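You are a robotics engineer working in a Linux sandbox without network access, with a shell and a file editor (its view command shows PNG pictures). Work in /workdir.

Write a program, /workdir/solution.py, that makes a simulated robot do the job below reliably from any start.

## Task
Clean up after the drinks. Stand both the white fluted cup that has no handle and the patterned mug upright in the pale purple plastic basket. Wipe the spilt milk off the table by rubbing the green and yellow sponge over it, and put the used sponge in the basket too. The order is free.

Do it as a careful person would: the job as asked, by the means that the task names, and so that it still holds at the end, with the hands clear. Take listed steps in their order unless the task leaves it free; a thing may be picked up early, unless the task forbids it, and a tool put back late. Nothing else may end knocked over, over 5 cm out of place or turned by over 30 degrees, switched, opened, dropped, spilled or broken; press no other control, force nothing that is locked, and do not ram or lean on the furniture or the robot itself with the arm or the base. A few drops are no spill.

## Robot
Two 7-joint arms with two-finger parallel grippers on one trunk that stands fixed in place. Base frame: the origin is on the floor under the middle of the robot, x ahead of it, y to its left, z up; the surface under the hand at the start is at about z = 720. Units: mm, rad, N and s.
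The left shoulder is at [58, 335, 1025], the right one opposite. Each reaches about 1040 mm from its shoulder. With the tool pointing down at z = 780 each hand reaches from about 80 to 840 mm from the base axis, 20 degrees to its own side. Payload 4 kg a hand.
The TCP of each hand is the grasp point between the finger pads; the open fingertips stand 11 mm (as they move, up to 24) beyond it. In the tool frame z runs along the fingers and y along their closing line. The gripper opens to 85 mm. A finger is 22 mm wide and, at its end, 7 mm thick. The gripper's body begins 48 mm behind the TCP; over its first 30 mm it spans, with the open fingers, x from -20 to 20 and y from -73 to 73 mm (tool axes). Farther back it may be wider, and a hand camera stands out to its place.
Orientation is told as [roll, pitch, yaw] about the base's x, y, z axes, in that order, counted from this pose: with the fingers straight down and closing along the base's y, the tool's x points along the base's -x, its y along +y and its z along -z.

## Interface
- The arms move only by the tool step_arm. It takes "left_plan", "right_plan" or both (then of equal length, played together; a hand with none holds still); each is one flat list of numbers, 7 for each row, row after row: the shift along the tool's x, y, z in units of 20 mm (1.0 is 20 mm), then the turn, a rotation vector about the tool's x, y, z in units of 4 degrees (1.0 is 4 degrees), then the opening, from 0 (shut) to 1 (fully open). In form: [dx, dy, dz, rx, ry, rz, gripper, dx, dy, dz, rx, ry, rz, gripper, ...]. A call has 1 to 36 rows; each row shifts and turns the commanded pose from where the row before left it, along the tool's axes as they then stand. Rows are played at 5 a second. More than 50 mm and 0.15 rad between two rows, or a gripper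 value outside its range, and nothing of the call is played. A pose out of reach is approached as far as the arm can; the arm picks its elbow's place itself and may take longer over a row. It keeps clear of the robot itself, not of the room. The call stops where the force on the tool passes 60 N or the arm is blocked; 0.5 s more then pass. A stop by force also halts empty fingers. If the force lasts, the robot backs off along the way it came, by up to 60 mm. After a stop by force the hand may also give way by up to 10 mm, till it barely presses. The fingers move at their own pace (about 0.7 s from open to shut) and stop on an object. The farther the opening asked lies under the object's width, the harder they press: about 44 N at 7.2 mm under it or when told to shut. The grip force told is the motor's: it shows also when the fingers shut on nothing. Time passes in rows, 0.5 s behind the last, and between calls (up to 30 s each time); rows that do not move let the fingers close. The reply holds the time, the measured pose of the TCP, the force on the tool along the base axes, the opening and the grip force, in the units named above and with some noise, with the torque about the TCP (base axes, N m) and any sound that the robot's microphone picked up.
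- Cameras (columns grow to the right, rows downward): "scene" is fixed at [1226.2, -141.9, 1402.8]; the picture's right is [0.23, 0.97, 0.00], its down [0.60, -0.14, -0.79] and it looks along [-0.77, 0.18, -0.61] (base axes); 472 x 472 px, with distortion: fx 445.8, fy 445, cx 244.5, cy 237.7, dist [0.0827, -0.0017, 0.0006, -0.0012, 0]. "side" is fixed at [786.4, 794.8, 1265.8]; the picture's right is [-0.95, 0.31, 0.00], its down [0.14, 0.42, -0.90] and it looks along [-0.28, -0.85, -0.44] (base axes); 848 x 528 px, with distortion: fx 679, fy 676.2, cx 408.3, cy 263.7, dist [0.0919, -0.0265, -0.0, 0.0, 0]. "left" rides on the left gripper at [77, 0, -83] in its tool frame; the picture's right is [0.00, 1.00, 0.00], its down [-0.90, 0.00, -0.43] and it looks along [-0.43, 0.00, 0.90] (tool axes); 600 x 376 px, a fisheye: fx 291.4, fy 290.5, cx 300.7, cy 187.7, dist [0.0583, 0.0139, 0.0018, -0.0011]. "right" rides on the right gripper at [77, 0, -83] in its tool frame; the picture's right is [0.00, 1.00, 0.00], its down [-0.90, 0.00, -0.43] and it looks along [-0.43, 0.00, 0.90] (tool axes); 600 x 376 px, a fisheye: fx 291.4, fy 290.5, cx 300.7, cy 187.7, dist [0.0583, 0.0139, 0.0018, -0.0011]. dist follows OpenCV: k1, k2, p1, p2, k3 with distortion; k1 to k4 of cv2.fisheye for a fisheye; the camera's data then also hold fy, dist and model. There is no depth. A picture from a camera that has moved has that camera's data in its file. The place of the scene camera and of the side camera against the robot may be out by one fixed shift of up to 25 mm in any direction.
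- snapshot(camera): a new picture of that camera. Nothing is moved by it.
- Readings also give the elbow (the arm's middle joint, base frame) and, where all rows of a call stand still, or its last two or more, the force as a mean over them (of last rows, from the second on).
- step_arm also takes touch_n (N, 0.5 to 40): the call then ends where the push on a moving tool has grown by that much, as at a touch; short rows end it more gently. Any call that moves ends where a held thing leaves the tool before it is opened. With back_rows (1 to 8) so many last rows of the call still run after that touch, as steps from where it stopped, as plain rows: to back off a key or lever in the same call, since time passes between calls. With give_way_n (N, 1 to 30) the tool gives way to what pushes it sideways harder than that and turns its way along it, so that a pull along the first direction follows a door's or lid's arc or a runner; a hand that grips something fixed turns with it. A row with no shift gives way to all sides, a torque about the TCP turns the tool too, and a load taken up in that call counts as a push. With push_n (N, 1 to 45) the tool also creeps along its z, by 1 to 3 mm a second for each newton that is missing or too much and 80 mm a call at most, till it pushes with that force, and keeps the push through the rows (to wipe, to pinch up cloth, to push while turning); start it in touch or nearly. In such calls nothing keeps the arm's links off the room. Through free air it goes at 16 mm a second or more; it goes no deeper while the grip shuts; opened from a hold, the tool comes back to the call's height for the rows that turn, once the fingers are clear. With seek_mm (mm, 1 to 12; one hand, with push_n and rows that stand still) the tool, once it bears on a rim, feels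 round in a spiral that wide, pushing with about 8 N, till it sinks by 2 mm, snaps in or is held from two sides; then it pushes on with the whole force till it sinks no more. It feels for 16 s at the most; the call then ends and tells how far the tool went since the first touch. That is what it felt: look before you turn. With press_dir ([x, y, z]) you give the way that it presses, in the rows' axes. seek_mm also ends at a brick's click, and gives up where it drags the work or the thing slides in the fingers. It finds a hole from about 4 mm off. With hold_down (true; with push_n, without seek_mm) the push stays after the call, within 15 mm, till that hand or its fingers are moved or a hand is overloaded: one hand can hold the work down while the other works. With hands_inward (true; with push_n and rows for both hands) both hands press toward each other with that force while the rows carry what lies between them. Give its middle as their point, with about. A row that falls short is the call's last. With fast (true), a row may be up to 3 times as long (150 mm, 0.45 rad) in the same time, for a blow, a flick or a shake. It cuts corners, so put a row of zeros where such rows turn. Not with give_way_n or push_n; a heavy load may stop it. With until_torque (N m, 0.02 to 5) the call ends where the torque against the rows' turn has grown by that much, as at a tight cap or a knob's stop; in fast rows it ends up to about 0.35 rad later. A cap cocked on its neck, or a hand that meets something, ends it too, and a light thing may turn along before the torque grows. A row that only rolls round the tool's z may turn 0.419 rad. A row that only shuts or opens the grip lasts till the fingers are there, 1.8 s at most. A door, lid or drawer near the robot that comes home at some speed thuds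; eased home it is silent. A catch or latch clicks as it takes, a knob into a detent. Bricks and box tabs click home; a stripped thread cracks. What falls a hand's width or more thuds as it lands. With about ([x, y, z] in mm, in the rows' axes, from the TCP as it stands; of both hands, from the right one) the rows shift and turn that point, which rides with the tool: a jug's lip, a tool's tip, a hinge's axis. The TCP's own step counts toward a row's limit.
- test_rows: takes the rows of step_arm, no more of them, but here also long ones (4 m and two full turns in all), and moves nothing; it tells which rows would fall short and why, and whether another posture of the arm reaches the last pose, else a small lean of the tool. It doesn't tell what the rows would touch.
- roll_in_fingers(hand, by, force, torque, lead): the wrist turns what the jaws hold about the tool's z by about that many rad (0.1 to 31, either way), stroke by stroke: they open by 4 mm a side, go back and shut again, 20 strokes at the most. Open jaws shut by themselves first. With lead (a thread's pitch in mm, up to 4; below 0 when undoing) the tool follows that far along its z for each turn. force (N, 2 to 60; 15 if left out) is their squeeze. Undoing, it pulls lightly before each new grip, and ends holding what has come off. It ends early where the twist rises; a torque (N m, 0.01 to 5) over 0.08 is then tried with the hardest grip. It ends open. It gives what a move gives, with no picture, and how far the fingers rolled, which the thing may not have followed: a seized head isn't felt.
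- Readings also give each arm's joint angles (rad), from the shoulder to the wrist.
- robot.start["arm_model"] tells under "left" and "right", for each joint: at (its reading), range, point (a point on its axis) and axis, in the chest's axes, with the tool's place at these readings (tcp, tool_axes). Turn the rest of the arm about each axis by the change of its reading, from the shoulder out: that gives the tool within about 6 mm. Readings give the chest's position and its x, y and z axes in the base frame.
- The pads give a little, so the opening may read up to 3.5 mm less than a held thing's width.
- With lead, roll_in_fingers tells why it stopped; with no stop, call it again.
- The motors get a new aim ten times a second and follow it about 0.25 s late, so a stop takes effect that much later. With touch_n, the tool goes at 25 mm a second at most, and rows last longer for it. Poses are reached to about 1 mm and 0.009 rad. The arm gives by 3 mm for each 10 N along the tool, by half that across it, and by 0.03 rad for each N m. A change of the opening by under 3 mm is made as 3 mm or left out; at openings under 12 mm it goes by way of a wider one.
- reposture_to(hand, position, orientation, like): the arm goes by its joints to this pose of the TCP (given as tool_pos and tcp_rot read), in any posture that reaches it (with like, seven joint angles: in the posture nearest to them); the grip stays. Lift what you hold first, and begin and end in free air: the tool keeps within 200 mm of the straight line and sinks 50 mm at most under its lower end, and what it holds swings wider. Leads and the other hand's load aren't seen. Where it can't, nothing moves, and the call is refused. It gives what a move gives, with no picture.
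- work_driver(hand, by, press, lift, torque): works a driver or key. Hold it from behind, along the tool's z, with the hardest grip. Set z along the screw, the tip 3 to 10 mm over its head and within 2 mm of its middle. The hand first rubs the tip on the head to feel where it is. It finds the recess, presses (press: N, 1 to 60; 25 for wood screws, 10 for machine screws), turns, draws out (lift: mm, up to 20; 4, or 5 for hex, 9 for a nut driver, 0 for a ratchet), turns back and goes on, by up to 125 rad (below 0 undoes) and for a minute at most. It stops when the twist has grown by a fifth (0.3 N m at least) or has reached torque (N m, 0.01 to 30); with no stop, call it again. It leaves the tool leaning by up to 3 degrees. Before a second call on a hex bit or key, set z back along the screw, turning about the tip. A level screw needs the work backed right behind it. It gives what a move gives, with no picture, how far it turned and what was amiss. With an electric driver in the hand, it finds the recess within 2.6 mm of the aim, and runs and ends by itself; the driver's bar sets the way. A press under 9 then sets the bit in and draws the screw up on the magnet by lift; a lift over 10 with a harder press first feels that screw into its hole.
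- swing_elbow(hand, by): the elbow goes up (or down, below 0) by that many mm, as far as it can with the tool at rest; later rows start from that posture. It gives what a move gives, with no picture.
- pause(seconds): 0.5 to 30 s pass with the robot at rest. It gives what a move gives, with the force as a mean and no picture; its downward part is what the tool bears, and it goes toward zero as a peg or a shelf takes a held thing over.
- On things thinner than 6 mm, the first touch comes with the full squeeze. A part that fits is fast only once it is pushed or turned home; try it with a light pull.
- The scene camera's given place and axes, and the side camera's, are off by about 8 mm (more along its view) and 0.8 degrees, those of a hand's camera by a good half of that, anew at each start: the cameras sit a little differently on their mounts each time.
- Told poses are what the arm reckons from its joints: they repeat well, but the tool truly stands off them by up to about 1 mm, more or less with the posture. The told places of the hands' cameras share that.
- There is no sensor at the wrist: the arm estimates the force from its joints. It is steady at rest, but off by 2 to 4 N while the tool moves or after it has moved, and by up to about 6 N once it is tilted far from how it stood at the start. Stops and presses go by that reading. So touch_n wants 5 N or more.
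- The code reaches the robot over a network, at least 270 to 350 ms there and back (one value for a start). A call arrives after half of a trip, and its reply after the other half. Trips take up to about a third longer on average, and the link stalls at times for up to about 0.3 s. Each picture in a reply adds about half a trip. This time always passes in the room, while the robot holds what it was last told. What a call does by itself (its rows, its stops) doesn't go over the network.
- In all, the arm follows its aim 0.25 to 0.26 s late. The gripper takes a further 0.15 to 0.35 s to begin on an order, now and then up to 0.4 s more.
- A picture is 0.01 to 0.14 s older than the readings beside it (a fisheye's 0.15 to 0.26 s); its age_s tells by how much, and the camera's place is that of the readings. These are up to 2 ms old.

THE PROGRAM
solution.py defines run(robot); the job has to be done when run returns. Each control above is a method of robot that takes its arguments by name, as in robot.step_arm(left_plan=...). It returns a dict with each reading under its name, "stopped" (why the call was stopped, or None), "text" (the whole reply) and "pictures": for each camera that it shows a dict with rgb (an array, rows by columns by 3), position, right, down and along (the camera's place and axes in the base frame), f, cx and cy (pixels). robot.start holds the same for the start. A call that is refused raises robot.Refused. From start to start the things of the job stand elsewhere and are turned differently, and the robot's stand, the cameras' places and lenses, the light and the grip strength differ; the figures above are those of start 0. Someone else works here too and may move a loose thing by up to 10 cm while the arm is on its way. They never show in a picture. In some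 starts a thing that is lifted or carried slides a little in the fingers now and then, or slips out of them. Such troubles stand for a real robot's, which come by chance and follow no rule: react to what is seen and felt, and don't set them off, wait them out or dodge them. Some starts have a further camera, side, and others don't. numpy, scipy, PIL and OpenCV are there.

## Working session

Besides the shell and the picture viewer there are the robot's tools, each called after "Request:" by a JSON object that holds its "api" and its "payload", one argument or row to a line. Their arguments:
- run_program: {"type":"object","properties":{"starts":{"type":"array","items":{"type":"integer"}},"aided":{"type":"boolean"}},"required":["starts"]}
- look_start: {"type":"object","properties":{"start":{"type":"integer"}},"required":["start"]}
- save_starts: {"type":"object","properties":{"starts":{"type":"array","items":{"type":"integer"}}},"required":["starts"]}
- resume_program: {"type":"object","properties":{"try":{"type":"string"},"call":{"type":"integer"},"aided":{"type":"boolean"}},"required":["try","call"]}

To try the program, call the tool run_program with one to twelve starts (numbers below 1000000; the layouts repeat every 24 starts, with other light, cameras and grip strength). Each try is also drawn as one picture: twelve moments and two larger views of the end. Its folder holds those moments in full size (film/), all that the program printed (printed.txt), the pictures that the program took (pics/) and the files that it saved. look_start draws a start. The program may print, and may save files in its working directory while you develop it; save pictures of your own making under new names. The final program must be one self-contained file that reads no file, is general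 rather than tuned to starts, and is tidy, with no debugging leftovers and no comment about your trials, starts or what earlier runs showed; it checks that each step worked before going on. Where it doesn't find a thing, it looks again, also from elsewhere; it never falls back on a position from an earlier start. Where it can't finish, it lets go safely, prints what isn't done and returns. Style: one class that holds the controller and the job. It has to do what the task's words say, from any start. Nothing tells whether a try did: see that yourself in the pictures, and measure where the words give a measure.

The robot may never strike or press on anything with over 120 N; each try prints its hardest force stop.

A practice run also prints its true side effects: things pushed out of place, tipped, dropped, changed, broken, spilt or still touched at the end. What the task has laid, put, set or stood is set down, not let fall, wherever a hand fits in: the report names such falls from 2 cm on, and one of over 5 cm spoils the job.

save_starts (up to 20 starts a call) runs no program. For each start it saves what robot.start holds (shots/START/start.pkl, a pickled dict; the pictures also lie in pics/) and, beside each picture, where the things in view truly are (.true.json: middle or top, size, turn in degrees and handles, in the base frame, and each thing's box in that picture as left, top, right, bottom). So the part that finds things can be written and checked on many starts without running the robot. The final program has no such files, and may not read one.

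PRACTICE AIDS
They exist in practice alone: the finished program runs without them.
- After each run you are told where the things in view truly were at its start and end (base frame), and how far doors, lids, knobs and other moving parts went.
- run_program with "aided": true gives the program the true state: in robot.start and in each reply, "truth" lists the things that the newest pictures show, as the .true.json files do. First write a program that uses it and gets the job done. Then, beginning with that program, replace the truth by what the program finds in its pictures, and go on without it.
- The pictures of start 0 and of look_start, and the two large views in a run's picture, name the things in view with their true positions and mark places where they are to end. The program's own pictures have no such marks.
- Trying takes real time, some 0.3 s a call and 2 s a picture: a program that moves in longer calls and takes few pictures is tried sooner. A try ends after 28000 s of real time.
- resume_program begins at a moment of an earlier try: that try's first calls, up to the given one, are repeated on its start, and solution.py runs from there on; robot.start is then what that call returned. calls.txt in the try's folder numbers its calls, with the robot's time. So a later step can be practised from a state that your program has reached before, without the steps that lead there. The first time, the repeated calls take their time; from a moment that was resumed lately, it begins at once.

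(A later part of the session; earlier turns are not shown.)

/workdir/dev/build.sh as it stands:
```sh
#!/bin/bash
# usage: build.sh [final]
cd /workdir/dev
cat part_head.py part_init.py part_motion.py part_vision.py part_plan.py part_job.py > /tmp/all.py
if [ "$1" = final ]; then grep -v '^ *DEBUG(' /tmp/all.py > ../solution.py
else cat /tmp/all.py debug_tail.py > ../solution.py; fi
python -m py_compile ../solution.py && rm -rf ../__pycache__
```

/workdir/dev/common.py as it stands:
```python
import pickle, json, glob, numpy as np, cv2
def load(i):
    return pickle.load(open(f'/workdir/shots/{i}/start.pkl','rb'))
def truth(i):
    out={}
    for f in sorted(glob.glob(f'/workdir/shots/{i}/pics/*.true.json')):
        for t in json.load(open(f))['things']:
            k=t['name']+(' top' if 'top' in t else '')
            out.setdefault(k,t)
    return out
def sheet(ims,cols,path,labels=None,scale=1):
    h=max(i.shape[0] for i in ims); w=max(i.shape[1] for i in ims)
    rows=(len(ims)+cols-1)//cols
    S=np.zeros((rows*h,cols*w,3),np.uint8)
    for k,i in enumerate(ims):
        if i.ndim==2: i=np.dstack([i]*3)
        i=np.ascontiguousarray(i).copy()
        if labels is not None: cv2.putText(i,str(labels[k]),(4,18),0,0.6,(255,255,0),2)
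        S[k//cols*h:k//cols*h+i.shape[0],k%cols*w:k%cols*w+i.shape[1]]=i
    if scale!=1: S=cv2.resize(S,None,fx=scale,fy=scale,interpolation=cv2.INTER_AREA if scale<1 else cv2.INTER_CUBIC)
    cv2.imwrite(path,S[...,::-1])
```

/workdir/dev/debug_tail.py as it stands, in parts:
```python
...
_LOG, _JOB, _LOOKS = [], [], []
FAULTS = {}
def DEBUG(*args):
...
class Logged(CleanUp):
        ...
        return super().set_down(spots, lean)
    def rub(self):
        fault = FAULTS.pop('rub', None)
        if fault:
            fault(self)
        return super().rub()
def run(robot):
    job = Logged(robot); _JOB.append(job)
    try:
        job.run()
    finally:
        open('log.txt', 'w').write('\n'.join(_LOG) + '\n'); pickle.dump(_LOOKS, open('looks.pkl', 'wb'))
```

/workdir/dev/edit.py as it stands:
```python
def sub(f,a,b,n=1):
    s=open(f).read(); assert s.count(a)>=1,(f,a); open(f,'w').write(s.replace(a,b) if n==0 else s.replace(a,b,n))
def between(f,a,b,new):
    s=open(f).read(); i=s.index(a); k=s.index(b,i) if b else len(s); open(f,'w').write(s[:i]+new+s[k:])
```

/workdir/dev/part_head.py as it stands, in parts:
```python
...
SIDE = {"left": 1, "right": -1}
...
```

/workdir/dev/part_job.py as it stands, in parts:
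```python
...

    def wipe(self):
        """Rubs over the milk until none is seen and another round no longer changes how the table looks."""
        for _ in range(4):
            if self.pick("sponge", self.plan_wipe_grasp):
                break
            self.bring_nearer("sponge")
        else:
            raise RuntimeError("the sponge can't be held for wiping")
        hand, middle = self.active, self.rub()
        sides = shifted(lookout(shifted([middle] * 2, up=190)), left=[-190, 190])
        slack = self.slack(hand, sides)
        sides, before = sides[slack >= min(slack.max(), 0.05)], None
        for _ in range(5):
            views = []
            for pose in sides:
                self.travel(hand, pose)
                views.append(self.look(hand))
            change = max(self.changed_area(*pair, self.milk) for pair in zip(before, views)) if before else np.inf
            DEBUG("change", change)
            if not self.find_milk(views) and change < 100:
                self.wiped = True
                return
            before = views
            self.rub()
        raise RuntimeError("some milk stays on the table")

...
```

Request:
{"api": "resume_program", "payload": {
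  "try": "009_start5",
  "call": 32
}}

```text
start 5: the program ran to its end; ended at 78 s after 9 calls; force stops 0; side effects: mug broken; sponge was laid on the spill, not wiped over it; picture: runs/010_start5/film.png
truly, at the start (base frame, mm): white fluted cup middle [725.0, 97.0, 757.0], turned 30.0 degrees; plastic basket top [479.0, -161.0, 723.0], turned -1.0 degrees; patterned mug middle [779.0, -194.0, 763.0], turned -16.0 degrees; sponge middle [854.0, 158.0, 736.0]; plastic basket middle [479.0, -161.0, 771.0], turned -1.0 degrees; tiny off-white bottle cap middle [615.0, 350.0, 764.0], turned 90.0 degrees; tiny off-white bottle middle [615.0, 350.0, 744.0], turned 90.0 degrees; drinking glass middle [380.0, 400.0, 772.0], turned 90.0 degrees; large paper tissue middle [476.0, -136.0, 725.0], its own corners [[416.0, -94.0, 727.0], [417.0, -181.0, 726.0], [535.0, -179.0, 725.0], [534.0, -92.0, 724.0]], 100% lying open; small paper tissue middle [468.0, -93.0, 724.0], its own corners [[423.0, -62.0, 725.0], [427.0, -127.0, 724.0], [512.0, -123.0, 724.0], [509.0, -58.0, 724.0]], 100% lying open; zip bag middle [501.0, -113.0, 726.0], its own corners [[414.0, -37.0, 728.0], [413.0, -189.0, 726.0], [584.0, -189.0, 724.0], [584.0, -38.0, 725.0]], 100% lying open; steel stapler middle [714.0, 376.0, 729.0], turned 65.0 degrees; steel stapler arm middle [728.0, 369.0, 728.0], turned to -0.0 degrees (shut 0.0, open 13.0)
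truly, at the end (base frame, mm): white fluted cup middle [530.0, -233.0, 760.0], turned 30.0 degrees; plastic basket top [479.0, -161.0, 723.0], turned -1.0 degrees; patterned mug middle [-6494.0, 1875.0, -59961.0], turned -14.0 degrees; sponge middle [854.0, 158.0, 736.0]; plastic basket middle [479.0, -161.0, 771.0], turned -1.0 degrees; zip bag middle [501.0, -113.0, 726.0], its own corners [[414.0, -37.0, 728.0], [413.0, -189.0, 726.0], [584.0, -189.0, 724.0], [584.0, -38.0, 725.0]], 100% lying open; small pink-lidded box lid middle [440.0, 570.0, 761.0], turned 62.0 degrees; large paper tissue middle [476.0, -136.0, 725.0], its own corners [[416.0, -94.0, 727.0], [417.0, -181.0, 726.0], [535.0, -179.0, 725.0], [534.0, -92.0, 724.0]], 100% lying open; drinking glass middle [380.0, 400.0, 772.0], turned 90.0 degrees; small pink-lidded box middle [440.0, 570.0, 741.0], turned 62.0 degrees; black mesh pen cup middle [335.0, 710.0, 769.0], turned 90.0 degrees; small paper tissue middle [468.0, -93.0, 724.0], its own corners [[423.0, -62.0, 725.0], [427.0, -127.0, 724.0], [512.0, -123.0, 724.0], [509.0, -58.0, 724.0]], 100% lying open; small blue stapler arm middle [445.0, 710.0, 741.0], turned to -0.0 degrees (shut 0.0, open 13.0); small blue stapler middle [445.0, 710.0, 730.0], turned 125.0 degrees; kettle lid middle [629.0, 802.0, 923.0], turned to -0.0 degrees (shut 0.0, open 85.0); sugar box lid middle [335.0, 870.0, 786.0], turned 98.0 degrees
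truly, parts that move: steel stapler arm turns from 0 (shut) to 13 (open) degrees: -0 at the start, -0 to -0 on the way, -0 at the end; small blue stapler arm turns from 0 (shut) to 13 (open) degrees: -0 at the start, -0 to -0 on the way, -0 at the end; kettle lid turns from 0 (shut) to 85 (open) degrees: -0 at the start, -0 to -0 on the way, -0 at the end
[761.1, -189.6, 781.1] 73.7 24.9 [-1.2, -1.1, 1.5]
time: 73.2; left_tool_pos: [332.0, 541.2, 1078.0]; left_tcp_rot: [0.003, 0.002, 3.138]; left_contact_force: [2.1, 0.7, -1.3]; left_wrist_torque: [-0.12, 0
['right_tool_pos: [761.1, -189.0, 911.4]', 'right_tcp_rot: [-0.002, 0.141, -2.971]', 'right_contact_force: [-0.6, -2.4, 1.7]', 'right_wrist_torque: [0.24, -0.12, 0.16]', 'right_finger_gap: 55.9', 'right_gripper_force: 0.0', 'right_elbow: [416.0, -279.0, 1244.1]', 'stopped in row 6 (right hand): the held thing left the tool; the commanded pose is now the measured one']
```

```bash
cd /workdir/dev; cat > ../solution.py <<'E'
import numpy as np
from scipy.spatial.transform import Rotation
def run(robot):
    r = robot.start
    axes = Rotation.from_euler("xyz", r["right_tcp_rot"]).as_matrix() @ np.diag([-1., 1, -1])
    up = np.array([0, 0, 13]) @ axes / 20
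    robot.snapshot(camera="right")
    for k in range(11):
        r = robot.step_arm(right_plan=[*map(float, up), 0, 0, 0, 56 / 85])
        print(r["time"], r["right_tool_pos"][2], r["right_finger_gap"], r["right_gripper_force"], r["right_contact_force"][2], r["stopped"])
        robot.snapshot(camera="right")
        if r["stopped"]: break
    robot.snapshot(camera="right")
E
```

```text
(no output)
```

Request:
{"api": "resume_program", "payload": {
  "try": "009_start5",
  "call": 32
}}

```text
start 5: the program ran to its end; ended at 91 s after 24 calls; force stops 0; side effects: mug is still touched; sponge was laid on the spill, not wiped over it; picture: runs/011_start5/film.png
truly, at the start (base frame, mm): white fluted cup middle [725.0, 97.0, 757.0], turned 30.0 degrees; plastic basket top [479.0, -161.0, 723.0], turned -1.0 degrees; patterned mug middle [779.0, -194.0, 763.0], turned -16.0 degrees; sponge middle [854.0, 158.0, 736.0]; plastic basket middle [479.0, -161.0, 771.0], turned -1.0 degrees; tiny off-white bottle cap middle [615.0, 350.0, 764.0], turned 90.0 degrees; tiny off-white bottle middle [615.0, 350.0, 744.0], turned 90.0 degrees; drinking glass middle [380.0, 400.0, 772.0], turned 90.0 degrees; large paper tissue middle [476.0, -136.0, 725.0], its own corners [[416.0, -94.0, 727.0], [417.0, -181.0, 726.0], [535.0, -179.0, 725.0], [534.0, -92.0, 724.0]], 100% lying open; small paper tissue middle [468.0, -93.0, 724.0], its own corners [[423.0, -62.0, 725.0], [427.0, -127.0, 724.0], [512.0, -123.0, 724.0], [509.0, -58.0, 724.0]], 100% lying open; zip bag middle [501.0, -113.0, 726.0], its own corners [[414.0, -37.0, 728.0], [413.0, -189.0, 726.0], [584.0, -189.0, 724.0], [584.0, -38.0, 725.0]], 100% lying open; steel stapler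 middle [714.0, 376.0, 729.0], turned 65.0 degrees; steel stapler arm middle [728.0, 369.0, 728.0], turned to -0.0 degrees (shut 0.0, open 13.0)
truly, at the end (base frame, mm): white fluted cup middle [530.0, -233.0, 760.0], turned 30.0 degrees; plastic basket top [479.0, -161.0, 723.0], turned -1.0 degrees; patterned mug middle [779.0, -194.0, 907.0], turned -16.0 degrees; sponge middle [854.0, 158.0, 736.0]; plastic basket middle [479.0, -161.0, 771.0], turned -1.0 degrees; zip bag middle [501.0, -113.0, 726.0], its own corners [[414.0, -37.0, 728.0], [413.0, -189.0, 726.0], [584.0, -189.0, 724.0], [584.0, -38.0, 725.0]], 100% lying open; small pink-lidded box lid middle [440.0, 570.0, 761.0], turned 62.0 degrees; drinking glass middle [380.0, 400.0, 772.0], turned 90.0 degrees; large paper tissue middle [476.0, -136.0, 725.0], its own corners [[416.0, -94.0, 727.0], [417.0, -181.0, 726.0], [535.0, -179.0, 725.0], [534.0, -92.0, 724.0]], 100% lying open; black mesh pen cup middle [335.0, 710.0, 769.0], turned 90.0 degrees; small paper tissue middle [468.0, -93.0, 724.0], its own corners [[423.0, -62.0, 725.0], [427.0, -127.0, 724.0], [512.0, -123.0, 724.0], [509.0, -58.0, 724.0]], 100% lying open; small blue stapler arm middle [445.0, 710.0, 741.0], turned to -0.0 degrees (shut 0.0, open 13.0); small blue stapler middle [445.0, 710.0, 730.0], turned 125.0 degrees; kettle lid middle [629.0, 802.0, 923.0], turned to -0.0 degrees (shut 0.0, open 85.0); sugar box lid middle [335.0, 870.0, 786.0], turned 98.0 degrees
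truly, parts that move: steel stapler arm turns from 0 (shut) to 13 (open) degrees: -0 at the start, -0 to -0 on the way, -0 at the end; small blue stapler arm turns from 0 (shut) to 13 (open) degrees: -0 at the start, -0 to -0 on the way, -0 at the end; kettle lid turns from 0 (shut) to 85 (open) degrees: -0 at the start, -0 to -0 on the way, -0 at the end
73.4 795.0 73.7 25.4 -0.9 None
75.0 807.2 73.7 25.1 -1.3 None
76.5 821.3 73.7 24.5 -1.7 None
78.2 833.5 73.7 25.0 -2.5 None
79.8 846.1 73.7 24.3 -2.3 None
81.6 859.4 73.7 24.9 -2.2 None
83.2 873.0 73.7 25.3 -3.1 None
84.8 885.4 73.7 24.7 -2.6 None
86.4 898.7 73.7 24.4 -2.6 None
87.9 911.7 73.7 24.7 -1.5 None
89.7 925.1 73.7 24.7 -1.6 None
```

```bash
cd /workdir/dev; cp /tmp/sol_009.py ../solution.py; ls ../runs/010_start5/pics/*.png ../runs/010_start5/film/ | tr '\n' ' '; python - <<'E'
import glob,cv2
from common import sheet
fs=sorted(glob.glob('/workdir/runs/010_start5/pics/*.png'))[-8:][:6]
sheet([cv2.imread(f)[...,::-1] for f in fs],3,'a.png',[f.split('/')[-1] for f in fs],0.8)
E
```

```text
../runs/010_start5/pics/044_right.png ../runs/010_start5/pics/045_scene.png ../runs/010_start5/pics/046_right.png ../runs/010_start5/pics/047_scene.png ../runs/010_start5/pics/048_right.png ../runs/010_start5/pics/049_scene.png ../runs/010_start5/pics/050_right.png ../runs/010_start5/pics/051_scene.png  ../runs/010_start5/film/: 00_0s.png 01_8s.png 02_27s.png 03_32s.png 04_40s.png 05_47s.png 06_64s.png 07_69s.png 08_74s.png 09_75s.png 10_77s.png 11_78s.png 
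```

View /workdir/dev/a.png

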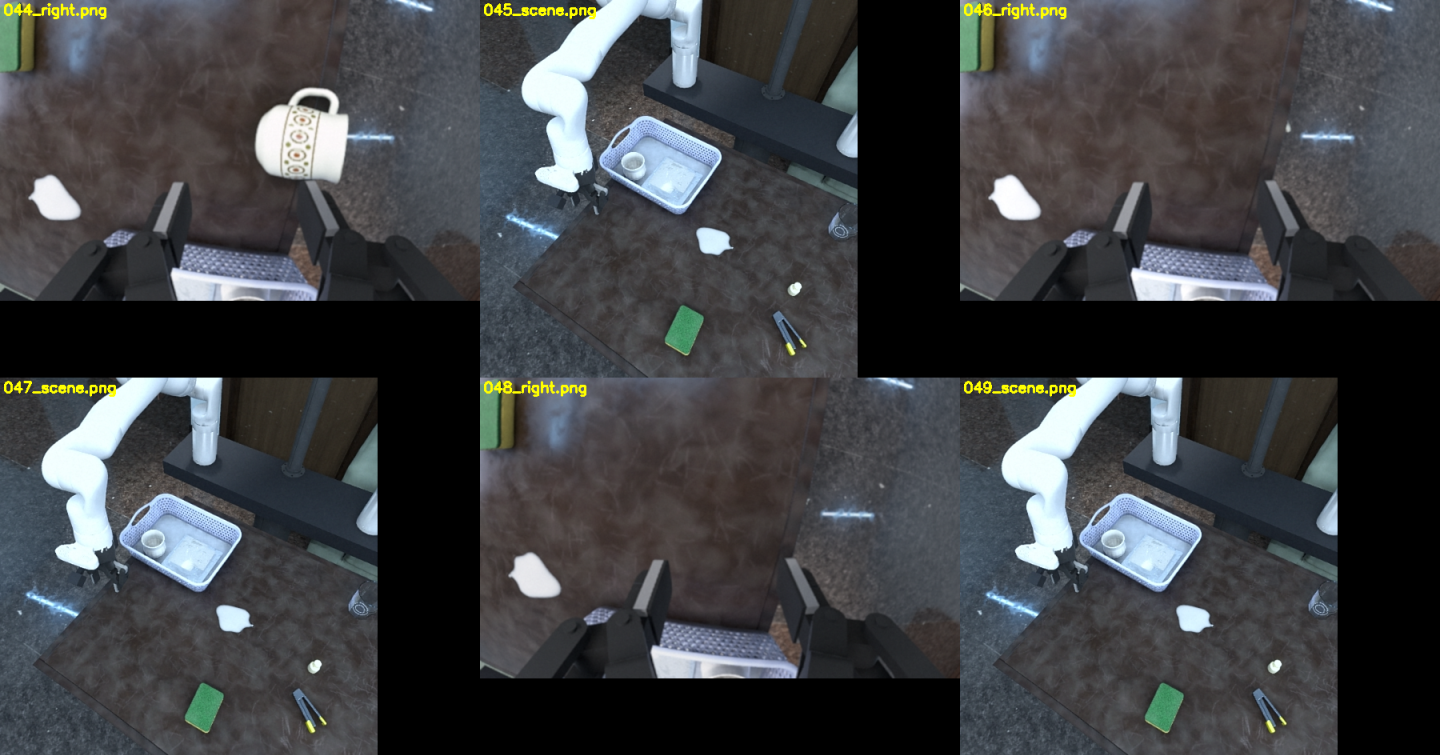

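```bash
cd /workdir/dev; python - <<'E'
import glob,re
for f in sorted(glob.glob('../runs/00[89]_*/log.txt')):
    o=[];name=None
    for l in open(f):
        w=l.replace('[',' ').replace(']',' ').replace(',',' ').split()
        if w[1]=='pick': name=w[2]
        if w[1]=='gripped': g=float(w[2])
        if w[1]=='touch': o.append('%s %.0f/%.1f'%(name[0],float(w[2]),float(w[3])-g))
        if w[1]=='TROUBLE': o.append('!'+name[0]+':'+w[-1][:6])
    print(f.split('/')[2][2:],' '.join(o))
E
```

```text
8_start0 c 0/0.0 !m:was m -1/0.0 m 7/-2.0 s 6/-0.3
8_start1 c -1/0.0 !m:down m 0/0.0 m -0/0.0 s 3/-0.3 !s:was
8_start12 c -0/0.0 m -0/0.0 s 10/-0.5 s 7/-0.2 !s:moved !s:moved !s:moved
8_start17 c 1/0.0 m 3/0.0 s 9/-0.9 s 5/-0.5
8_start18 c 0/0.0 m 7/-2.9 !m:one !m:mug !m:mug !m:mug
8_start19 c -0/0.0 m 2/0.0 m 1/0.0 !s:short s 8/0.0 s 1/-0.3
8_start21 !c:was c 0/0.0 !c:was c -1/0.0 !c:was c -0/0.0 !c:was c 0/0.0
8_start23 c 2/0.0 m -0/0.0 s 6/-0.6
8_start4 c 0/0.0 m 2/0.0 s 4/-0.4
8_start7 c -0/0.0 m 1/0.0 s 6/-0.4 !s:table s 12/-0.7 !s:table s 12/0.0 !s:table s 11/-0.4
9_start10 c 2/-0.4 m 0/0.0 s 8/-0.4
9_start11 c 0/0.0 m 13/-4.8 s 2/0.0
9_start13 c 0/0.0 m -1/0.0 s 6/-0.4 !s:moved s 16/-1.2 s 6/0.0
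9_start14 c 1/0.0 m 2/0.0 s 3/0.0 s 7/-0.3
9_start15 c -0/0.0 m 8/-2.6 s 5/0.3
9_start16 c 1/0.0 m 5/-2.0 s 3/0.0 s 5/-0.4
9_start20 c 1/0.0 m 7/-2.4 s 0/0.0
9_start21 c 0/0.0 m 1/0.0 s 6/-0.5
9_start22 c 2/-1.2 !m:one m 1/0.0 m 5/-2.0 s 10/-0.4 s 6/-0.8
9_start5 c -0/0.0 !m:one s 1/-0.8
9_start6 c 0/0.0 m 3/0.0 s 11/-0.4
9_start9 c -0/0.0 m 5/-1.5 s 6/0.0
```

```bash
cd /workdir/dev; cat > probe_grasp.py <<'E'
import numpy as np
from scipy.spatial.transform import Rotation
DEPTH, HAND = @D@, "@H@"
def run(robot):
    r = robot.start
    axes = Rotation.from_euler("xyz", r[HAND + "_tcp_rot"]).as_matrix() @ np.diag([-1., 1, -1])
    def go(d, n, gap, **k):
        r = robot.step_arm(**{HAND + "_plan": [*map(float, np.array(d) @ axes / 20 / n), 0, 0, 0, gap / 85] * n}, **k)
        print(d, round(r[HAND + "_tool_pos"][2] - 720, 1), r[HAND + "_finger_gap"], r[HAND + "_gripper_force"], r[HAND + "_contact_force"][2], (r["stopped"] or "")[:60])
        return r
    go([0, 0, -DEPTH], 8, 85, touch_n=6)
    robot.snapshot(camera=HAND)
    go([0, 0, 0], 3, 56)
    robot.snapshot(camera=HAND)
    if not go([0, 0, 130], 6, 56)["stopped"]:
        go([0, 150, 0], 4, 56); go([0, -150, 0], 4, 56)
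        robot.snapshot(camera=HAND)
        go([0, 0, -140], 20, 56, touch_n=6)
E
sed 's/@D@/14/;s/@H@/right/' probe_grasp.py > ../solution.py
```

```text
(no output)
```

Request:
{"api": "resume_program", "payload": {
  "try": "009_start5",
  "call": 31
}}

```text
start 5: the program ran to its end; ended at 77 s after 5 calls; force stops 0; side effects: mug tipped; mug was dropped, not set down; sponge was laid on the spill, not wiped over it; picture: runs/012_start5/film.png
truly, at the start (base frame, mm): white fluted cup middle [725.0, 97.0, 757.0], turned 30.0 degrees; plastic basket top [479.0, -161.0, 723.0], turned -1.0 degrees; patterned mug middle [779.0, -194.0, 763.0], turned -16.0 degrees; sponge middle [854.0, 158.0, 736.0]; plastic basket middle [479.0, -161.0, 771.0], turned -1.0 degrees; tiny off-white bottle cap middle [615.0, 350.0, 764.0], turned 90.0 degrees; tiny off-white bottle middle [615.0, 350.0, 744.0], turned 90.0 degrees; drinking glass middle [380.0, 400.0, 772.0], turned 90.0 degrees; large paper tissue middle [476.0, -136.0, 725.0], its own corners [[416.0, -94.0, 727.0], [417.0, -181.0, 726.0], [535.0, -179.0, 725.0], [534.0, -92.0, 724.0]], 100% lying open; small paper tissue middle [468.0, -93.0, 724.0], its own corners [[423.0, -62.0, 725.0], [427.0, -127.0, 724.0], [512.0, -123.0, 724.0], [509.0, -58.0, 724.0]], 100% lying open; zip bag middle [501.0, -113.0, 726.0], its own corners [[414.0, -37.0, 728.0], [413.0, -189.0, 726.0], [584.0, -189.0, 724.0], [584.0, -38.0, 725.0]], 100% lying open; steel stapler middle [714.0, 376.0, 729.0], turned 65.0 degrees; steel stapler arm middle [728.0, 369.0, 728.0], turned to -0.0 degrees (shut 0.0, open 13.0)
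truly, at the end (base frame, mm): white fluted cup middle [530.0, -233.0, 760.0], turned 30.0 degrees; plastic basket top [479.0, -161.0, 723.0], turned -1.0 degrees; patterned mug middle [728.0, -85.0, 763.0], turned 48.0 degrees; sponge middle [854.0, 158.0, 736.0]; plastic basket middle [479.0, -161.0, 771.0], turned -1.0 degrees; zip bag middle [501.0, -113.0, 726.0], its own corners [[414.0, -37.0, 728.0], [413.0, -189.0, 726.0], [584.0, -189.0, 724.0], [584.0, -38.0, 725.0]], 100% lying open; small pink-lidded box lid middle [440.0, 570.0, 761.0], turned 62.0 degrees; large paper tissue middle [476.0, -136.0, 725.0], its own corners [[416.0, -94.0, 727.0], [417.0, -181.0, 726.0], [535.0, -179.0, 725.0], [534.0, -92.0, 724.0]], 100% lying open; drinking glass middle [380.0, 400.0, 772.0], turned 90.0 degrees; small paper tissue middle [468.0, -93.0, 724.0], its own corners [[423.0, -62.0, 725.0], [427.0, -127.0, 724.0], [512.0, -123.0, 724.0], [509.0, -58.0, 724.0]], 100% lying open; small pink-lidded box middle [440.0, 570.0, 741.0], turned 62.0 degrees; black mesh pen cup middle [335.0, 710.0, 769.0], turned 90.0 degrees; small blue stapler arm middle [445.0, 710.0, 741.0], turned to -0.0 degrees (shut 0.0, open 13.0); small blue stapler middle [445.0, 710.0, 730.0], turned 125.0 degrees; kettle lid middle [629.0, 802.0, 923.0], turned to -0.0 degrees (shut 0.0, open 85.0); sugar box lid middle [335.0, 870.0, 786.0], turned 98.0 degrees
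truly, parts that move: steel stapler arm turns from 0 (shut) to 13 (open) degrees: -0 at the start, -0 to -0 on the way, -0 at the end; small blue stapler arm turns from 0 (shut) to 13 (open) degrees: -0 at the start, -0 to -0 on the way, -0 at the end; kettle lid turns from 0 (shut) to 85 (open) degrees: -0 at the start, -0 to -0 on the way, -0 at the end
[0, 0, -14] 46.5 85.1 0.0 0.7 
[0, 0, 0] 50.3 75.6 24.7 4.2 
[0, 0, 130] 177.7 55.9 0.2 -0.5 stopped in row 6 (right hand): the held thing left the tool;
```

```bash
cd /workdir/dev; sed 's/@D@/3/;s/@H@/right/;s/, 56/, 70/g' probe_grasp.py > ../solution.py; grep -n "66.0 s\|68.0 s" -B1 ../runs/009_start22/calls.txt
```

```text
30-30 64.1 s step_arm
31:31 66.0 s step_arm
32:32 68.0 s step_arm
```

Request:
{"api": "resume_program", "payload": {
  "try": "009_start5",
  "call": 31
}}

```text
start 5: the program ran to its end; ended at 92 s after 9 calls; force stops 0; side effects: mug is still touched; sponge was laid on the spill, not wiped over it; picture: runs/013_start5/film.png
truly, at the start (base frame, mm): white fluted cup middle [725.0, 97.0, 757.0], turned 30.0 degrees; plastic basket top [479.0, -161.0, 723.0], turned -1.0 degrees; patterned mug middle [779.0, -194.0, 763.0], turned -16.0 degrees; sponge middle [854.0, 158.0, 736.0]; plastic basket middle [479.0, -161.0, 771.0], turned -1.0 degrees; tiny off-white bottle cap middle [615.0, 350.0, 764.0], turned 90.0 degrees; tiny off-white bottle middle [615.0, 350.0, 744.0], turned 90.0 degrees; drinking glass middle [380.0, 400.0, 772.0], turned 90.0 degrees; large paper tissue middle [476.0, -136.0, 725.0], its own corners [[416.0, -94.0, 727.0], [417.0, -181.0, 726.0], [535.0, -179.0, 725.0], [534.0, -92.0, 724.0]], 100% lying open; small paper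 tissue middle [468.0, -93.0, 724.0], its own corners [[423.0, -62.0, 725.0], [427.0, -127.0, 724.0], [512.0, -123.0, 724.0], [509.0, -58.0, 724.0]], 100% lying open; zip bag middle [501.0, -113.0, 726.0], its own corners [[414.0, -37.0, 728.0], [413.0, -189.0, 726.0], [584.0, -189.0, 724.0], [584.0, -38.0, 725.0]], 100% lying open; steel stapler middle [714.0, 376.0, 729.0], turned 65.0 degrees; steel stapler arm middle [728.0, 369.0, 728.0], turned to -0.0 degrees (shut 0.0, open 13.0)
truly, at the end (base frame, mm): white fluted cup middle [530.0, -233.0, 760.0], turned 30.0 degrees; plastic basket top [479.0, -161.0, 723.0], turned -1.0 degrees; patterned mug middle [779.0, -192.0, 765.0], turned -15.0 degrees; sponge middle [854.0, 158.0, 736.0]; plastic basket middle [479.0, -161.0, 771.0], turned -1.0 degrees; zip bag middle [501.0, -113.0, 726.0], its own corners [[414.0, -37.0, 728.0], [413.0, -189.0, 726.0], [584.0, -189.0, 724.0], [584.0, -38.0, 725.0]], 100% lying open; large paper tissue middle [476.0, -136.0, 725.0], its own corners [[416.0, -94.0, 727.0], [417.0, -181.0, 726.0], [535.0, -179.0, 725.0], [534.0, -92.0, 724.0]], 100% lying open; small paper tissue middle [468.0, -93.0, 724.0], its own corners [[423.0, -62.0, 725.0], [427.0, -127.0, 724.0], [512.0, -123.0, 724.0], [509.0, -58.0, 724.0]], 100% lying open; small pink-lidded box lid middle [440.0, 570.0, 761.0], turned 62.0 degrees; drinking glass middle [380.0, 400.0, 772.0], turned 90.0 degrees; black mesh pen cup middle [335.0, 710.0, 769.0], turned 90.0 degrees; small blue stapler arm middle [445.0, 710.0, 741.0], turned to -0.0 degrees (shut 0.0, open 13.0); small blue stapler middle [445.0, 710.0, 730.0], turned 125.0 degrees; kettle lid middle [629.0, 802.0, 923.0], turned to -0.0 degrees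 (shut 0.0, open 85.0); sugar box lid middle [335.0, 870.0, 786.0], turned 98.0 degrees
truly, parts that move: steel stapler arm turns from 0 (shut) to 13 (open) degrees: -0 at the start, -0 to -0 on the way, -0 at the end; small blue stapler arm turns from 0 (shut) to 13 (open) degrees: -0 at the start, -0 to -0 on the way, -0 at the end; kettle lid turns from 0 (shut) to 85 (open) degrees: -0 at the start, -0 to -0 on the way, -0 at the end
[0, 0, -3] 57.5 85.1 0.0 0.7 
[0, 0, 0] 58.0 74.5 19.8 2.8 
[0, 0, 130] 189.1 74.5 20.0 -2.3 
[0, 150, 0] 187.6 73.7 17.3 -2.1 
[0, -150, 0] 187.3 73.0 16.7 -3.1 
[0, 0, -140] 65.5 73.0 16.7 -2.1 stopped in row 19 (right hand): the force on the tool change
```

```bash
cd /workdir/dev; grep -v "go(\[0, 0, -DEPTH\]\|^    robot.snapshot" probe_grasp.py | sed 's/@D@/0/;s/@H@/left/;s/, 56/, 70/g;s/\[0, 150, 0\]/[-150, 0, 0]/;s/\[0, -150, 0\]/[150, 0, 0]/' > ../solution.py; grep -n " 76.4 s" -B2 -A2 ../runs/008_start18/calls.txt; grep -n "gripped\|TROUBLE\|touch\|pick" ../runs/008_start18/log.txt | head -12 | cut -c1-90
```

```text
36-36 70.9 s step_arm
37-37 74.5 s step_arm
38:38 76.4 s step_arm
39-39 76.7 s snapshot
40-40 79.7 s step_arm
7: 12.0 pick cup left [579.7, 233.2, 773.0] [-30.0, 8.0]
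10: 26.2 pick cup left [619.6, 160.8, 773.0] [-30.0, 8.0]
13: 39.6 gripped 72.5 38.9
17: 52.2 touch 0.4 72.5 [-0.6, 0.0, 0.3]
19: 55.5 pick mug right [951.9, -125.3, 784.0] [-10.0, 48.0]
22: 76.4 gripped 74.4 38.6
25: 90.6 touch 7.4 71.5 [-0.8, 1.2, 1.0]
27: 94.1 pick mug left [592.2, 239.3, 784.0] [-10.0, 0.0]
30:113.2 gripped 73.2 38.7
32:115.8 TROUBLE stopped in row 6 (left hand): the held thing left the tool; the commanded
37:134.5 TROUBLE can't see the mug
42:150.0 TROUBLE can't see the mug
```

Request:
{"api": "resume_program", "payload": {
  "try": "009_start22",
  "call": 30
}}

```text
start 22: the program ran to its end; ended at 68 s after 2 calls; force stops 0; side effects: mug tipped; mug was dropped, not set down; sponge was laid on the spill, not wiped over it; patterned mug was let fall 5 cm into its place; picture: runs/014_start22/film.png
truly, at the start (base frame, mm): white fluted cup middle [636.0, 295.0, 757.0], turned 177.0 degrees; plastic basket top [451.0, -138.0, 723.0], turned -81.0 degrees; patterned mug middle [854.0, -75.0, 763.0], turned 164.0 degrees; sponge middle [887.0, 42.0, 736.0]; plastic basket middle [451.0, -138.0, 771.0], turned -81.0 degrees; zip bag middle [500.0, -153.0, 726.0], its own corners [[561.0, -54.0, 727.0], [411.0, -78.0, 726.0], [438.0, -247.0, 724.0], [588.0, -222.0, 725.0]], 100% lying open; large paper tissue middle [473.0, -131.0, 725.0], its own corners [[505.0, -65.0, 727.0], [420.0, -81.0, 726.0], [442.0, -197.0, 725.0], [527.0, -181.0, 724.0]], 100% lying open; small paper tissue middle [515.0, -117.0, 724.0], its own corners [[538.0, -68.0, 725.0], [475.0, -81.0, 724.0], [492.0, -166.0, 724.0], [556.0, -152.0, 724.0]], 100% lying open; drinking glass middle [380.0, 450.0, 772.0], turned 90.0 degrees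; tiny off-white bottle cap middle [615.0, 400.0, 764.0], turned 90.0 degrees; tiny off-white bottle middle [615.0, 400.0, 744.0], turned 90.0 degrees
truly, at the end (base frame, mm): white fluted cup middle [375.0, -98.0, 760.0], turned -179.0 degrees; plastic basket top [451.0, -138.0, 723.0], turned -81.0 degrees; patterned mug middle [824.0, -23.0, 750.0], turned -134.0 degrees; sponge middle [891.0, 45.0, 736.0]; plastic basket middle [451.0, -138.0, 771.0], turned -81.0 degrees; small paper tissue middle [515.0, -117.0, 724.0], its own corners [[538.0, -68.0, 725.0], [475.0, -81.0, 724.0], [492.0, -166.0, 724.0], [556.0, -152.0, 724.0]], 100% lying open; zip bag middle [500.0, -153.0, 726.0], its own corners [[561.0, -54.0, 727.0], [411.0, -78.0, 726.0], [438.0, -247.0, 724.0], [588.0, -222.0, 725.0]], 100% lying open; large paper tissue middle [473.0, -131.0, 725.0], its own corners [[505.0, -65.0, 727.0], [420.0, -81.0, 726.0], [442.0, -197.0, 725.0], [527.0, -181.0, 724.0]], 100% lying open; table cutlery drawer middle [816.0, 260.0, 621.0], slid to 0.0 (shut 0.0, open 280.0)
truly, parts that move: steel stapler arm turns from 0 (shut) to 13 (open) degrees: -0 at the start, -0 to -0 on the way, -0 at the end; table cutlery drawer slides from 0 (shut) to 280 (open) mm: 0 at the start, 0 to 0 on the way, 0 at the end
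[0, 0, 0] 59.7 75.2 20.2 0.3 
[0, 0, 130] 188.8 70.4 0.0 -1.4 stopped in row 6 (left hand): the held thing left the tool;
```

```bash
cd /workdir/dev
python - <<'E'
from edit import *
sub('debug_tail.py','''def run(robot):
    job = Logged(robot)''','''class Proxy:
    def __init__(self, robot):
        self.robot, self.start = robot, dict(robot.start)
        if 'left' not in (self.start.get('pictures') or {}) or 'right' not in self.start['pictures']:
            robot.pause(seconds=2.0)
            self.start['pictures'] = {hand: robot.snapshot(camera=hand)['pictures'][hand] for hand in SIDE}
    def __getattr__(self, name):
        return getattr(self.robot, name)
def run(robot):
    robot = Proxy(robot)
    job = Logged(robot)''')
sub('debug_tail.py','''    def rub(self):''','''    def wipe(self):
        if SKIP_WIPE:
            raise SystemError
        return super().wipe()
    def rub(self):''')
sub('debug_tail.py','FAULTS = {}','FAULTS, SKIP_WIPE = {}, False')
sub('debug_tail.py','''        job.run()
''','''        job.run()
    except SystemError:
        pass
''')
E
./build.sh; echo "SKIP_WIPE = True" >> ../solution.py; tail -2 ../runs/012_start5/calls.txt ../runs/014_start22/calls.txt;  grep -n " 115.8 s" ../runs/008_start18/calls.txt
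```

```text
55:55 115.8 s step_armtail: option used in invalid context -- 2
```

Request:
{"api": "resume_program", "payload": {
  "try": "008_start18",
  "call": 55
}}

```text
start 18: the program ran to its end; ended at 391 s after 138 calls; force stops 0; side effects: mug tipped; sponge was laid on the spill, not wiped over it; picture: runs/015_start18/film.png
truly, at the start (base frame, mm): white fluted cup middle [580.0, 234.0, 757.0], turned 39.0 degrees; plastic basket top [378.0, -50.0, 723.0], turned 4.0 degrees; patterned mug middle [940.0, -112.0, 763.0], turned 135.0 degrees; sponge middle [836.0, 339.0, 736.0]; plastic basket middle [378.0, -50.0, 771.0], turned 4.0 degrees; drinking glass middle [380.0, 400.0, 772.0], turned 90.0 degrees; tiny off-white bottle cap middle [615.0, 350.0, 764.0], turned 90.0 degrees; tiny off-white bottle middle [615.0, 350.0, 744.0], turned 90.0 degrees; large paper tissue middle [373.0, -26.0, 725.0], its own corners [[310.0, 11.0, 727.0], [319.0, -76.0, 726.0], [436.0, -63.0, 725.0], [427.0, 23.0, 724.0]], 100% lying open; zip bag middle [397.0, -2.0, 726.0], its own corners [[303.0, 67.0, 727.0], [315.0, -84.0, 726.0], [485.0, -71.0, 724.0], [473.0, 80.0, 725.0]], 100% lying open; small paper tissue middle [362.0, 17.0, 724.0], its own corners [[315.0, 43.0, 725.0], [323.0, -21.0, 724.0], [409.0, -10.0, 724.0], [400.0, 55.0, 724.0]], 100% lying open; small pink-lidded box lid middle [440.0, 570.0, 761.0], turned 62.0 degrees; steel stapler middle [714.0, 376.0, 729.0], turned 65.0 degrees; steel stapler arm middle [728.0, 370.0, 728.0], turned to -0.0 degrees (shut 0.0, open 13.0); small pink-lidded box middle [440.0, 570.0, 741.0], turned 62.0 degrees
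truly, at the end (base frame, mm): white fluted cup middle [433.0, -118.0, 760.0], turned 35.0 degrees; plastic basket top [378.0, -50.0, 723.0], turned 4.0 degrees; patterned mug middle [701.0, 179.0, 750.0], turned -50.0 degrees; sponge middle [836.0, 339.0, 736.0]; plastic basket middle [378.0, -50.0, 771.0], turned 4.0 degrees; drinking glass middle [380.0, 400.0, 772.0], turned 90.0 degrees; tiny off-white bottle cap middle [615.0, 350.0, 764.0], turned 90.0 degrees; tiny off-white bottle middle [615.0, 350.0, 744.0], turned 90.0 degrees; large paper tissue middle [373.0, -26.0, 725.0], its own corners [[310.0, 11.0, 727.0], [319.0, -76.0, 726.0], [436.0, -63.0, 725.0], [427.0, 23.0, 724.0]], 100% lying open; small paper tissue middle [362.0, 17.0, 724.0], its own corners [[315.0, 43.0, 725.0], [323.0, -21.0, 724.0], [409.0, -10.0, 724.0], [400.0, 55.0, 724.0]], 100% lying open; zip bag middle [397.0, -2.0, 726.0], its own corners [[303.0, 67.0, 727.0], [315.0, -84.0, 726.0], [485.0, -71.0, 724.0], [473.0, 80.0, 725.0]], 100% lying open
truly, parts that move: steel stapler arm turns from 0 (shut) to 13 (open) degrees: -0 at the start, -0 to -0 on the way, -0 at the end; table cutlery drawer slides from 0 (shut) to 280 (open) mm: 0 at the start, 0 to 0 on the way, 0 at the end; small blue stapler arm turns from 0 (shut) to 13 (open) degrees: -0 at the start, -0 to -0 on the way, -0 at the end; kettle lid turns from 0 (shut) to 85 (open) degrees: -0 at the start, -0 to -0 on the way, -0 at the end
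Trouble: stopped in row 6 (left hand): the held thing left the tool; the commanded pose is now the measured one
Trouble: the mug keeps moving
Trouble: the mug is not where it was
Trouble: the mug is not where it was
```

```bash
cd /workdir/dev; for r in 012_start5 014_start22; do tail -n 1 ../runs/$r/calls.txt; echo; done; cut -c1-130 ../runs/015_start18/log.txt | grep -v "patch\|joints" | tr -d '[],'
```

```text
36 76.7 s step_arm

32 68.2 s step_arm

133.8 mount 0.9 0.6 9.5 0.0 0.0 -0.0 -1.41 1.1 -5.58 -0.0 -0.0 0.0 
133.8 detect basket 0.96 0.96 0.0 0.0 0.0
133.8 basket 377.4 -50.9 720.0 -1.5 None
133.8 detect cup 0.95 0.0 0.95 0.0 0.0
133.8 cup 432.3 -119.0 723.0 0.0 None
133.8 detect mug 0.0 0.0 0.0 0.0 0.0
133.8 detect lying mug 0.93 0.93 0.65 0.0 0.0 0.0 0.0
133.8 lying mug 723.4 274.2 720.0 5.9 None
133.8 detect sponge 0.99 0.99 0.99 0.0 0.0
133.8 sponge 835.3 337.1 720.0 1.5 None
133.8 survey 602.0 103.7 720.5 1281
133.8 pick lying mug left 723.4 274.2 763.0 -23.6 0.0
150.8 lying mug 723.1 274.7 720.0 5.9 -0.28 0.57 0.0 -0.02
154.0 lying mug 722.7 274.7 720.0 5.9 -0.37 0.01 0.0 0.01
160.9 gripped 74.4 38.7
163.3 TROUBLE stopped in row 6 (left hand): the held thing left the tool; the commanded pose is now the measured one
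184.7 basket 377.3 -50.7 720.0 -1.5 -0.1 0.23 0.0 -0.0
184.7 cup 432.2 -119.2 723.0 0.0 -0.05 -0.28 0.0 0.0
184.7 detect mug 0.0 0.0 0.0 0.0 0.0
184.7 detect lying mug 0.87 0.87 0.87 0.0 0.0 0.0 0.0
184.7 lying mug 754.1 268.3 720.0 -0.4 None
184.7 sponge 835.2 337.6 720.0 1.5 -0.09 0.5 0.0 -0.0
184.7 survey 602.0 103.7 720.5 656
184.7 pick lying mug left 754.1 268.3 763.0 -22.2 8.0
196.2 lying mug 754.1 268.2 720.0 -0.4 0.08 -0.04 0.0 -0.02
198.6 lying mug 753.2 268.5 720.0 -0.4 -0.95 0.25 0.0 0.02
205.7 gripped 74.4 39.3
207.7 drop mug left 680.0 180.0 763.0 -140.0 8.0
218.5 touch 3.24 73.2 0.0 0.0 -1.8
221.7 lying mug 679.4 179.7 720.0 -2.4 -1.13 0.62 0.0 0.0
221.7 pick lying mug left 679.4 179.7 763.0 -139.4 -45.0
225.0 lying mug 679.6 180.7 720.0 -2.5 0.25 1.03 0.0 -0.03
227.7 detect mug 0.0 0.0 0.0 0.0 0.0
227.7 detect lying mug 0.71 0.0 0.71 0.0 0.0 0.0 0.0
227.7 lying mug 613.5 243.1 720.0 3.7 -66.1 62.4 0.0 6.2
227.7 pick lying mug left 613.5 243.1 763.0 -147.7 -45.0
231.9 detect mug 0.0 0.0 0.0 0.0 0.0
231.9 detect lying mug 0.0 0.0 0.0 0.0 0.0 0.0 0.0
236.0 detect mug 0.0 0.0 0.0 0.0 0.0
236.0 detect lying mug 0.85 0.0 0.0 0.85 0.0 0.85 0.0
236.0 lying mug 703.9 193.2 720.0 0.6 90.5 -49.9 0.0 -3.1
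236.0 pick lying mug left 703.9 193.2 763.0 -145.4 0.0
239.4 detect mug 0.0 0.0 0.0 0.0 0.0
239.4 detect lying mug 0.0 0.0 0.0 0.0 0.0 0.0 0.0
242.9 lying mug 704.7 194.3 720.0 0.6 0.77 1.09 0.0 0.02
242.9 pick lying mug left 704.7 194.3 763.0 -144.3 0.0
246.0 detect mug 0.0 0.0 0.0 0.0 0.0
246.0 detect lying mug 0.0 0.0 0.0 0.0 0.0 0.0 0.0
249.4 lying mug 704.5 194.5 720.0 0.6 -0.23 0.16 0.0 0.01
249.4 pick lying mug left 704.5 194.5 763.0 -143.6 0.0
252.6 detect mug 0.0 0.0 0.0 0.0 0.0
252.6 detect lying mug 0.0 0.0 0.0 0.0 0.0 0.0 0.0
256.2 lying mug 703.9 194.3 720.0 0.6 -0.55 -0.21 0.0 -0.0
256.2 pick lying mug left 703.9 194.3 763.0 -143.6 0.0
259.5 lying mug 698.7 197.1 720.0 0.8 -5.25 2.86 0.0 0.18
261.9 detect mug 0.0 0.0 0.0 0.0 0.0
261.9 detect lying mug 0.0 0.0 0.0 0.0 0.0 0.0 0.0
266.7 lying mug 699.1 200.9 720.0 0.8 0.42 3.79 0.0 -0.05
266.7 pick lying mug left 699.1 200.9 763.0 -136.4 0.0
269.8 lying mug 702.0 196.6 720.0 0.7 2.85 -4.35 0.0 -0.05
272.2 detect mug 0.0 0.0 0.0 0.0 0.0
272.2 detect lying mug 0.91 0.91 0.0 0.0 0.0 0.0 0.0
272.2 lying mug 679.6 179.1 720.0 3.9 -22.4 -17.5 0.0 3.1
272.2 TROUBLE the mug keeps moving
295.8 basket 377.6 -50.2 720.0 -1.5 0.23 0.45 0.0 0.0
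295.8 cup 432.2 -118.7 723.0 0.0 -0.01 0.53 0.0 0.0
295.8 lying mug 679.3 178.8 720.0 3.8 -0.3 -0.35 0.0 -0.01
295.8 sponge 834.8 337.9 720.0 1.5 -0.46 0.34 0.0 0.0
295.8 survey 602.0 103.7 720.5 15
295.8 pick lying mug left 679.3 178.8 763.0 -139.5 -45.0
305.9 lying mug 680.5 180.6 720.0 3.8 1.28 1.86 0.0 -0.01
308.6 detect mug 0.0 0.0 0.0 0.0 0.0
308.6 detect lying mug 0.0 0.0 0.0 0.0 0.0 0.0 0.0
313.8 lying mug 679.1 179.2 720.0 3.8 -1.44 -1.37 0.0 0.01
313.8 pick lying mug left 679.1 179.2 763.0 -139.6 -45.0
317.5 lying mug 679.7 180.7 720.0 3.8 0.62 1.48 0.0 -0.01
320.1 detect mug 0.0 0.0 0.0 0.0 0.0
320.1 detect lying mug 0.7 0.0 0.7 0.66 0.0 0.68 0.0
320.1 lying mug 614.0 242.2 720.0 3.7 -65.7 61.5 0.0 -0.1
320.1 pick lying mug left 614.0 242.2 763.0 -147.9 -45.0
324.7 detect mug 0.0 0.0 0.0 0.0 0.0
324.7 detect lying mug 0.67 0.67 0.0 0.0 0.0 0.0 0.0
324.7 lying mug 485.1 381.2 720.0 4.8 -128.8 139.0 0.0 1.1
324.7 pick lying mug left 485.1 381.2 763.0 -84.1 -45.0
328.7 detect mug 0.0 0.0 0.0 0.0 0.0
328.7 detect lying mug 0.0 0.0 0.0 0.0 0.0 0.0 0.0
332.6 detect mug 0.0 0.0 0.0 0.0 0.0
332.6 detect lying mug 0.0 0.0 0.0 0.0 0.0 0.0 0.0
332.6 TROUBLE the mug is not where it was
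348.7 basket 377.7 -50.9 720.0 -1.5 0.13 -0.62 0.0 -0.0
348.7 cup 432.2 -119.1 723.0 0.0 -0.0 -0.41 0.0 0.0
348.7 detect mug 0.0 0.0 0.0 0.0 0.0
348.7 detect lying mug 0.69 0.69 0.69 0.0 0.0 0.0 0.0
348.7 lying mug 697.0 199.6 720.0 0.8 211.8 -181.6 0.0 -4.0
348.7 sponge 834.9 336.9 720.0 1.5 0.17 -1.02 0.0 0.0
348.7 survey 602.0 103.7 720.5 1319
348.7 pick lying mug left 697.0 199.6 763.0 45.8 -15.0
360.4 detect mug 0.0 0.0 0.0 0.0 0.0
360.4 detect lying mug 0.0 0.0 0.0 0.0 0.0 0.0 0.0
364.4 lying mug 699.8 199.6 720.0 0.7 2.79 0.01 0.0 -0.05
364.4 pick lying mug left 699.8 199.6 763.0 -137.1 0.0
371.4 detect mug 0.0 0.0 0.0 0.0 0.0
371.4 detect lying mug 0.0 0.0 0.0 0.0 0.0 0.0 0.0
374.9 detect mug 0.0 0.0 0.0 0.0 0.0
374.9 detect lying mug 0.0 0.0 0.0 0.0 0.0 0.0 0.0
374.9 TROUBLE the mug is not where it was
389.8 basket 377.5 -50.2 720.0 -1.5 -0.19 0.66 0.0 0.0
389.8 cup 432.2 -118.4 723.0 0.0 -0.04 0.73 0.0 0.0
389.8 lying mug 697.5 198.7 720.0 0.8 -2.22 -0.87 0.0 0.03
389.8 sponge 834.9 337.0 720.0 1.5 -0.02 0.12 0.0 -0.01
389.8 survey 602.0 103.7 720.5 824
```

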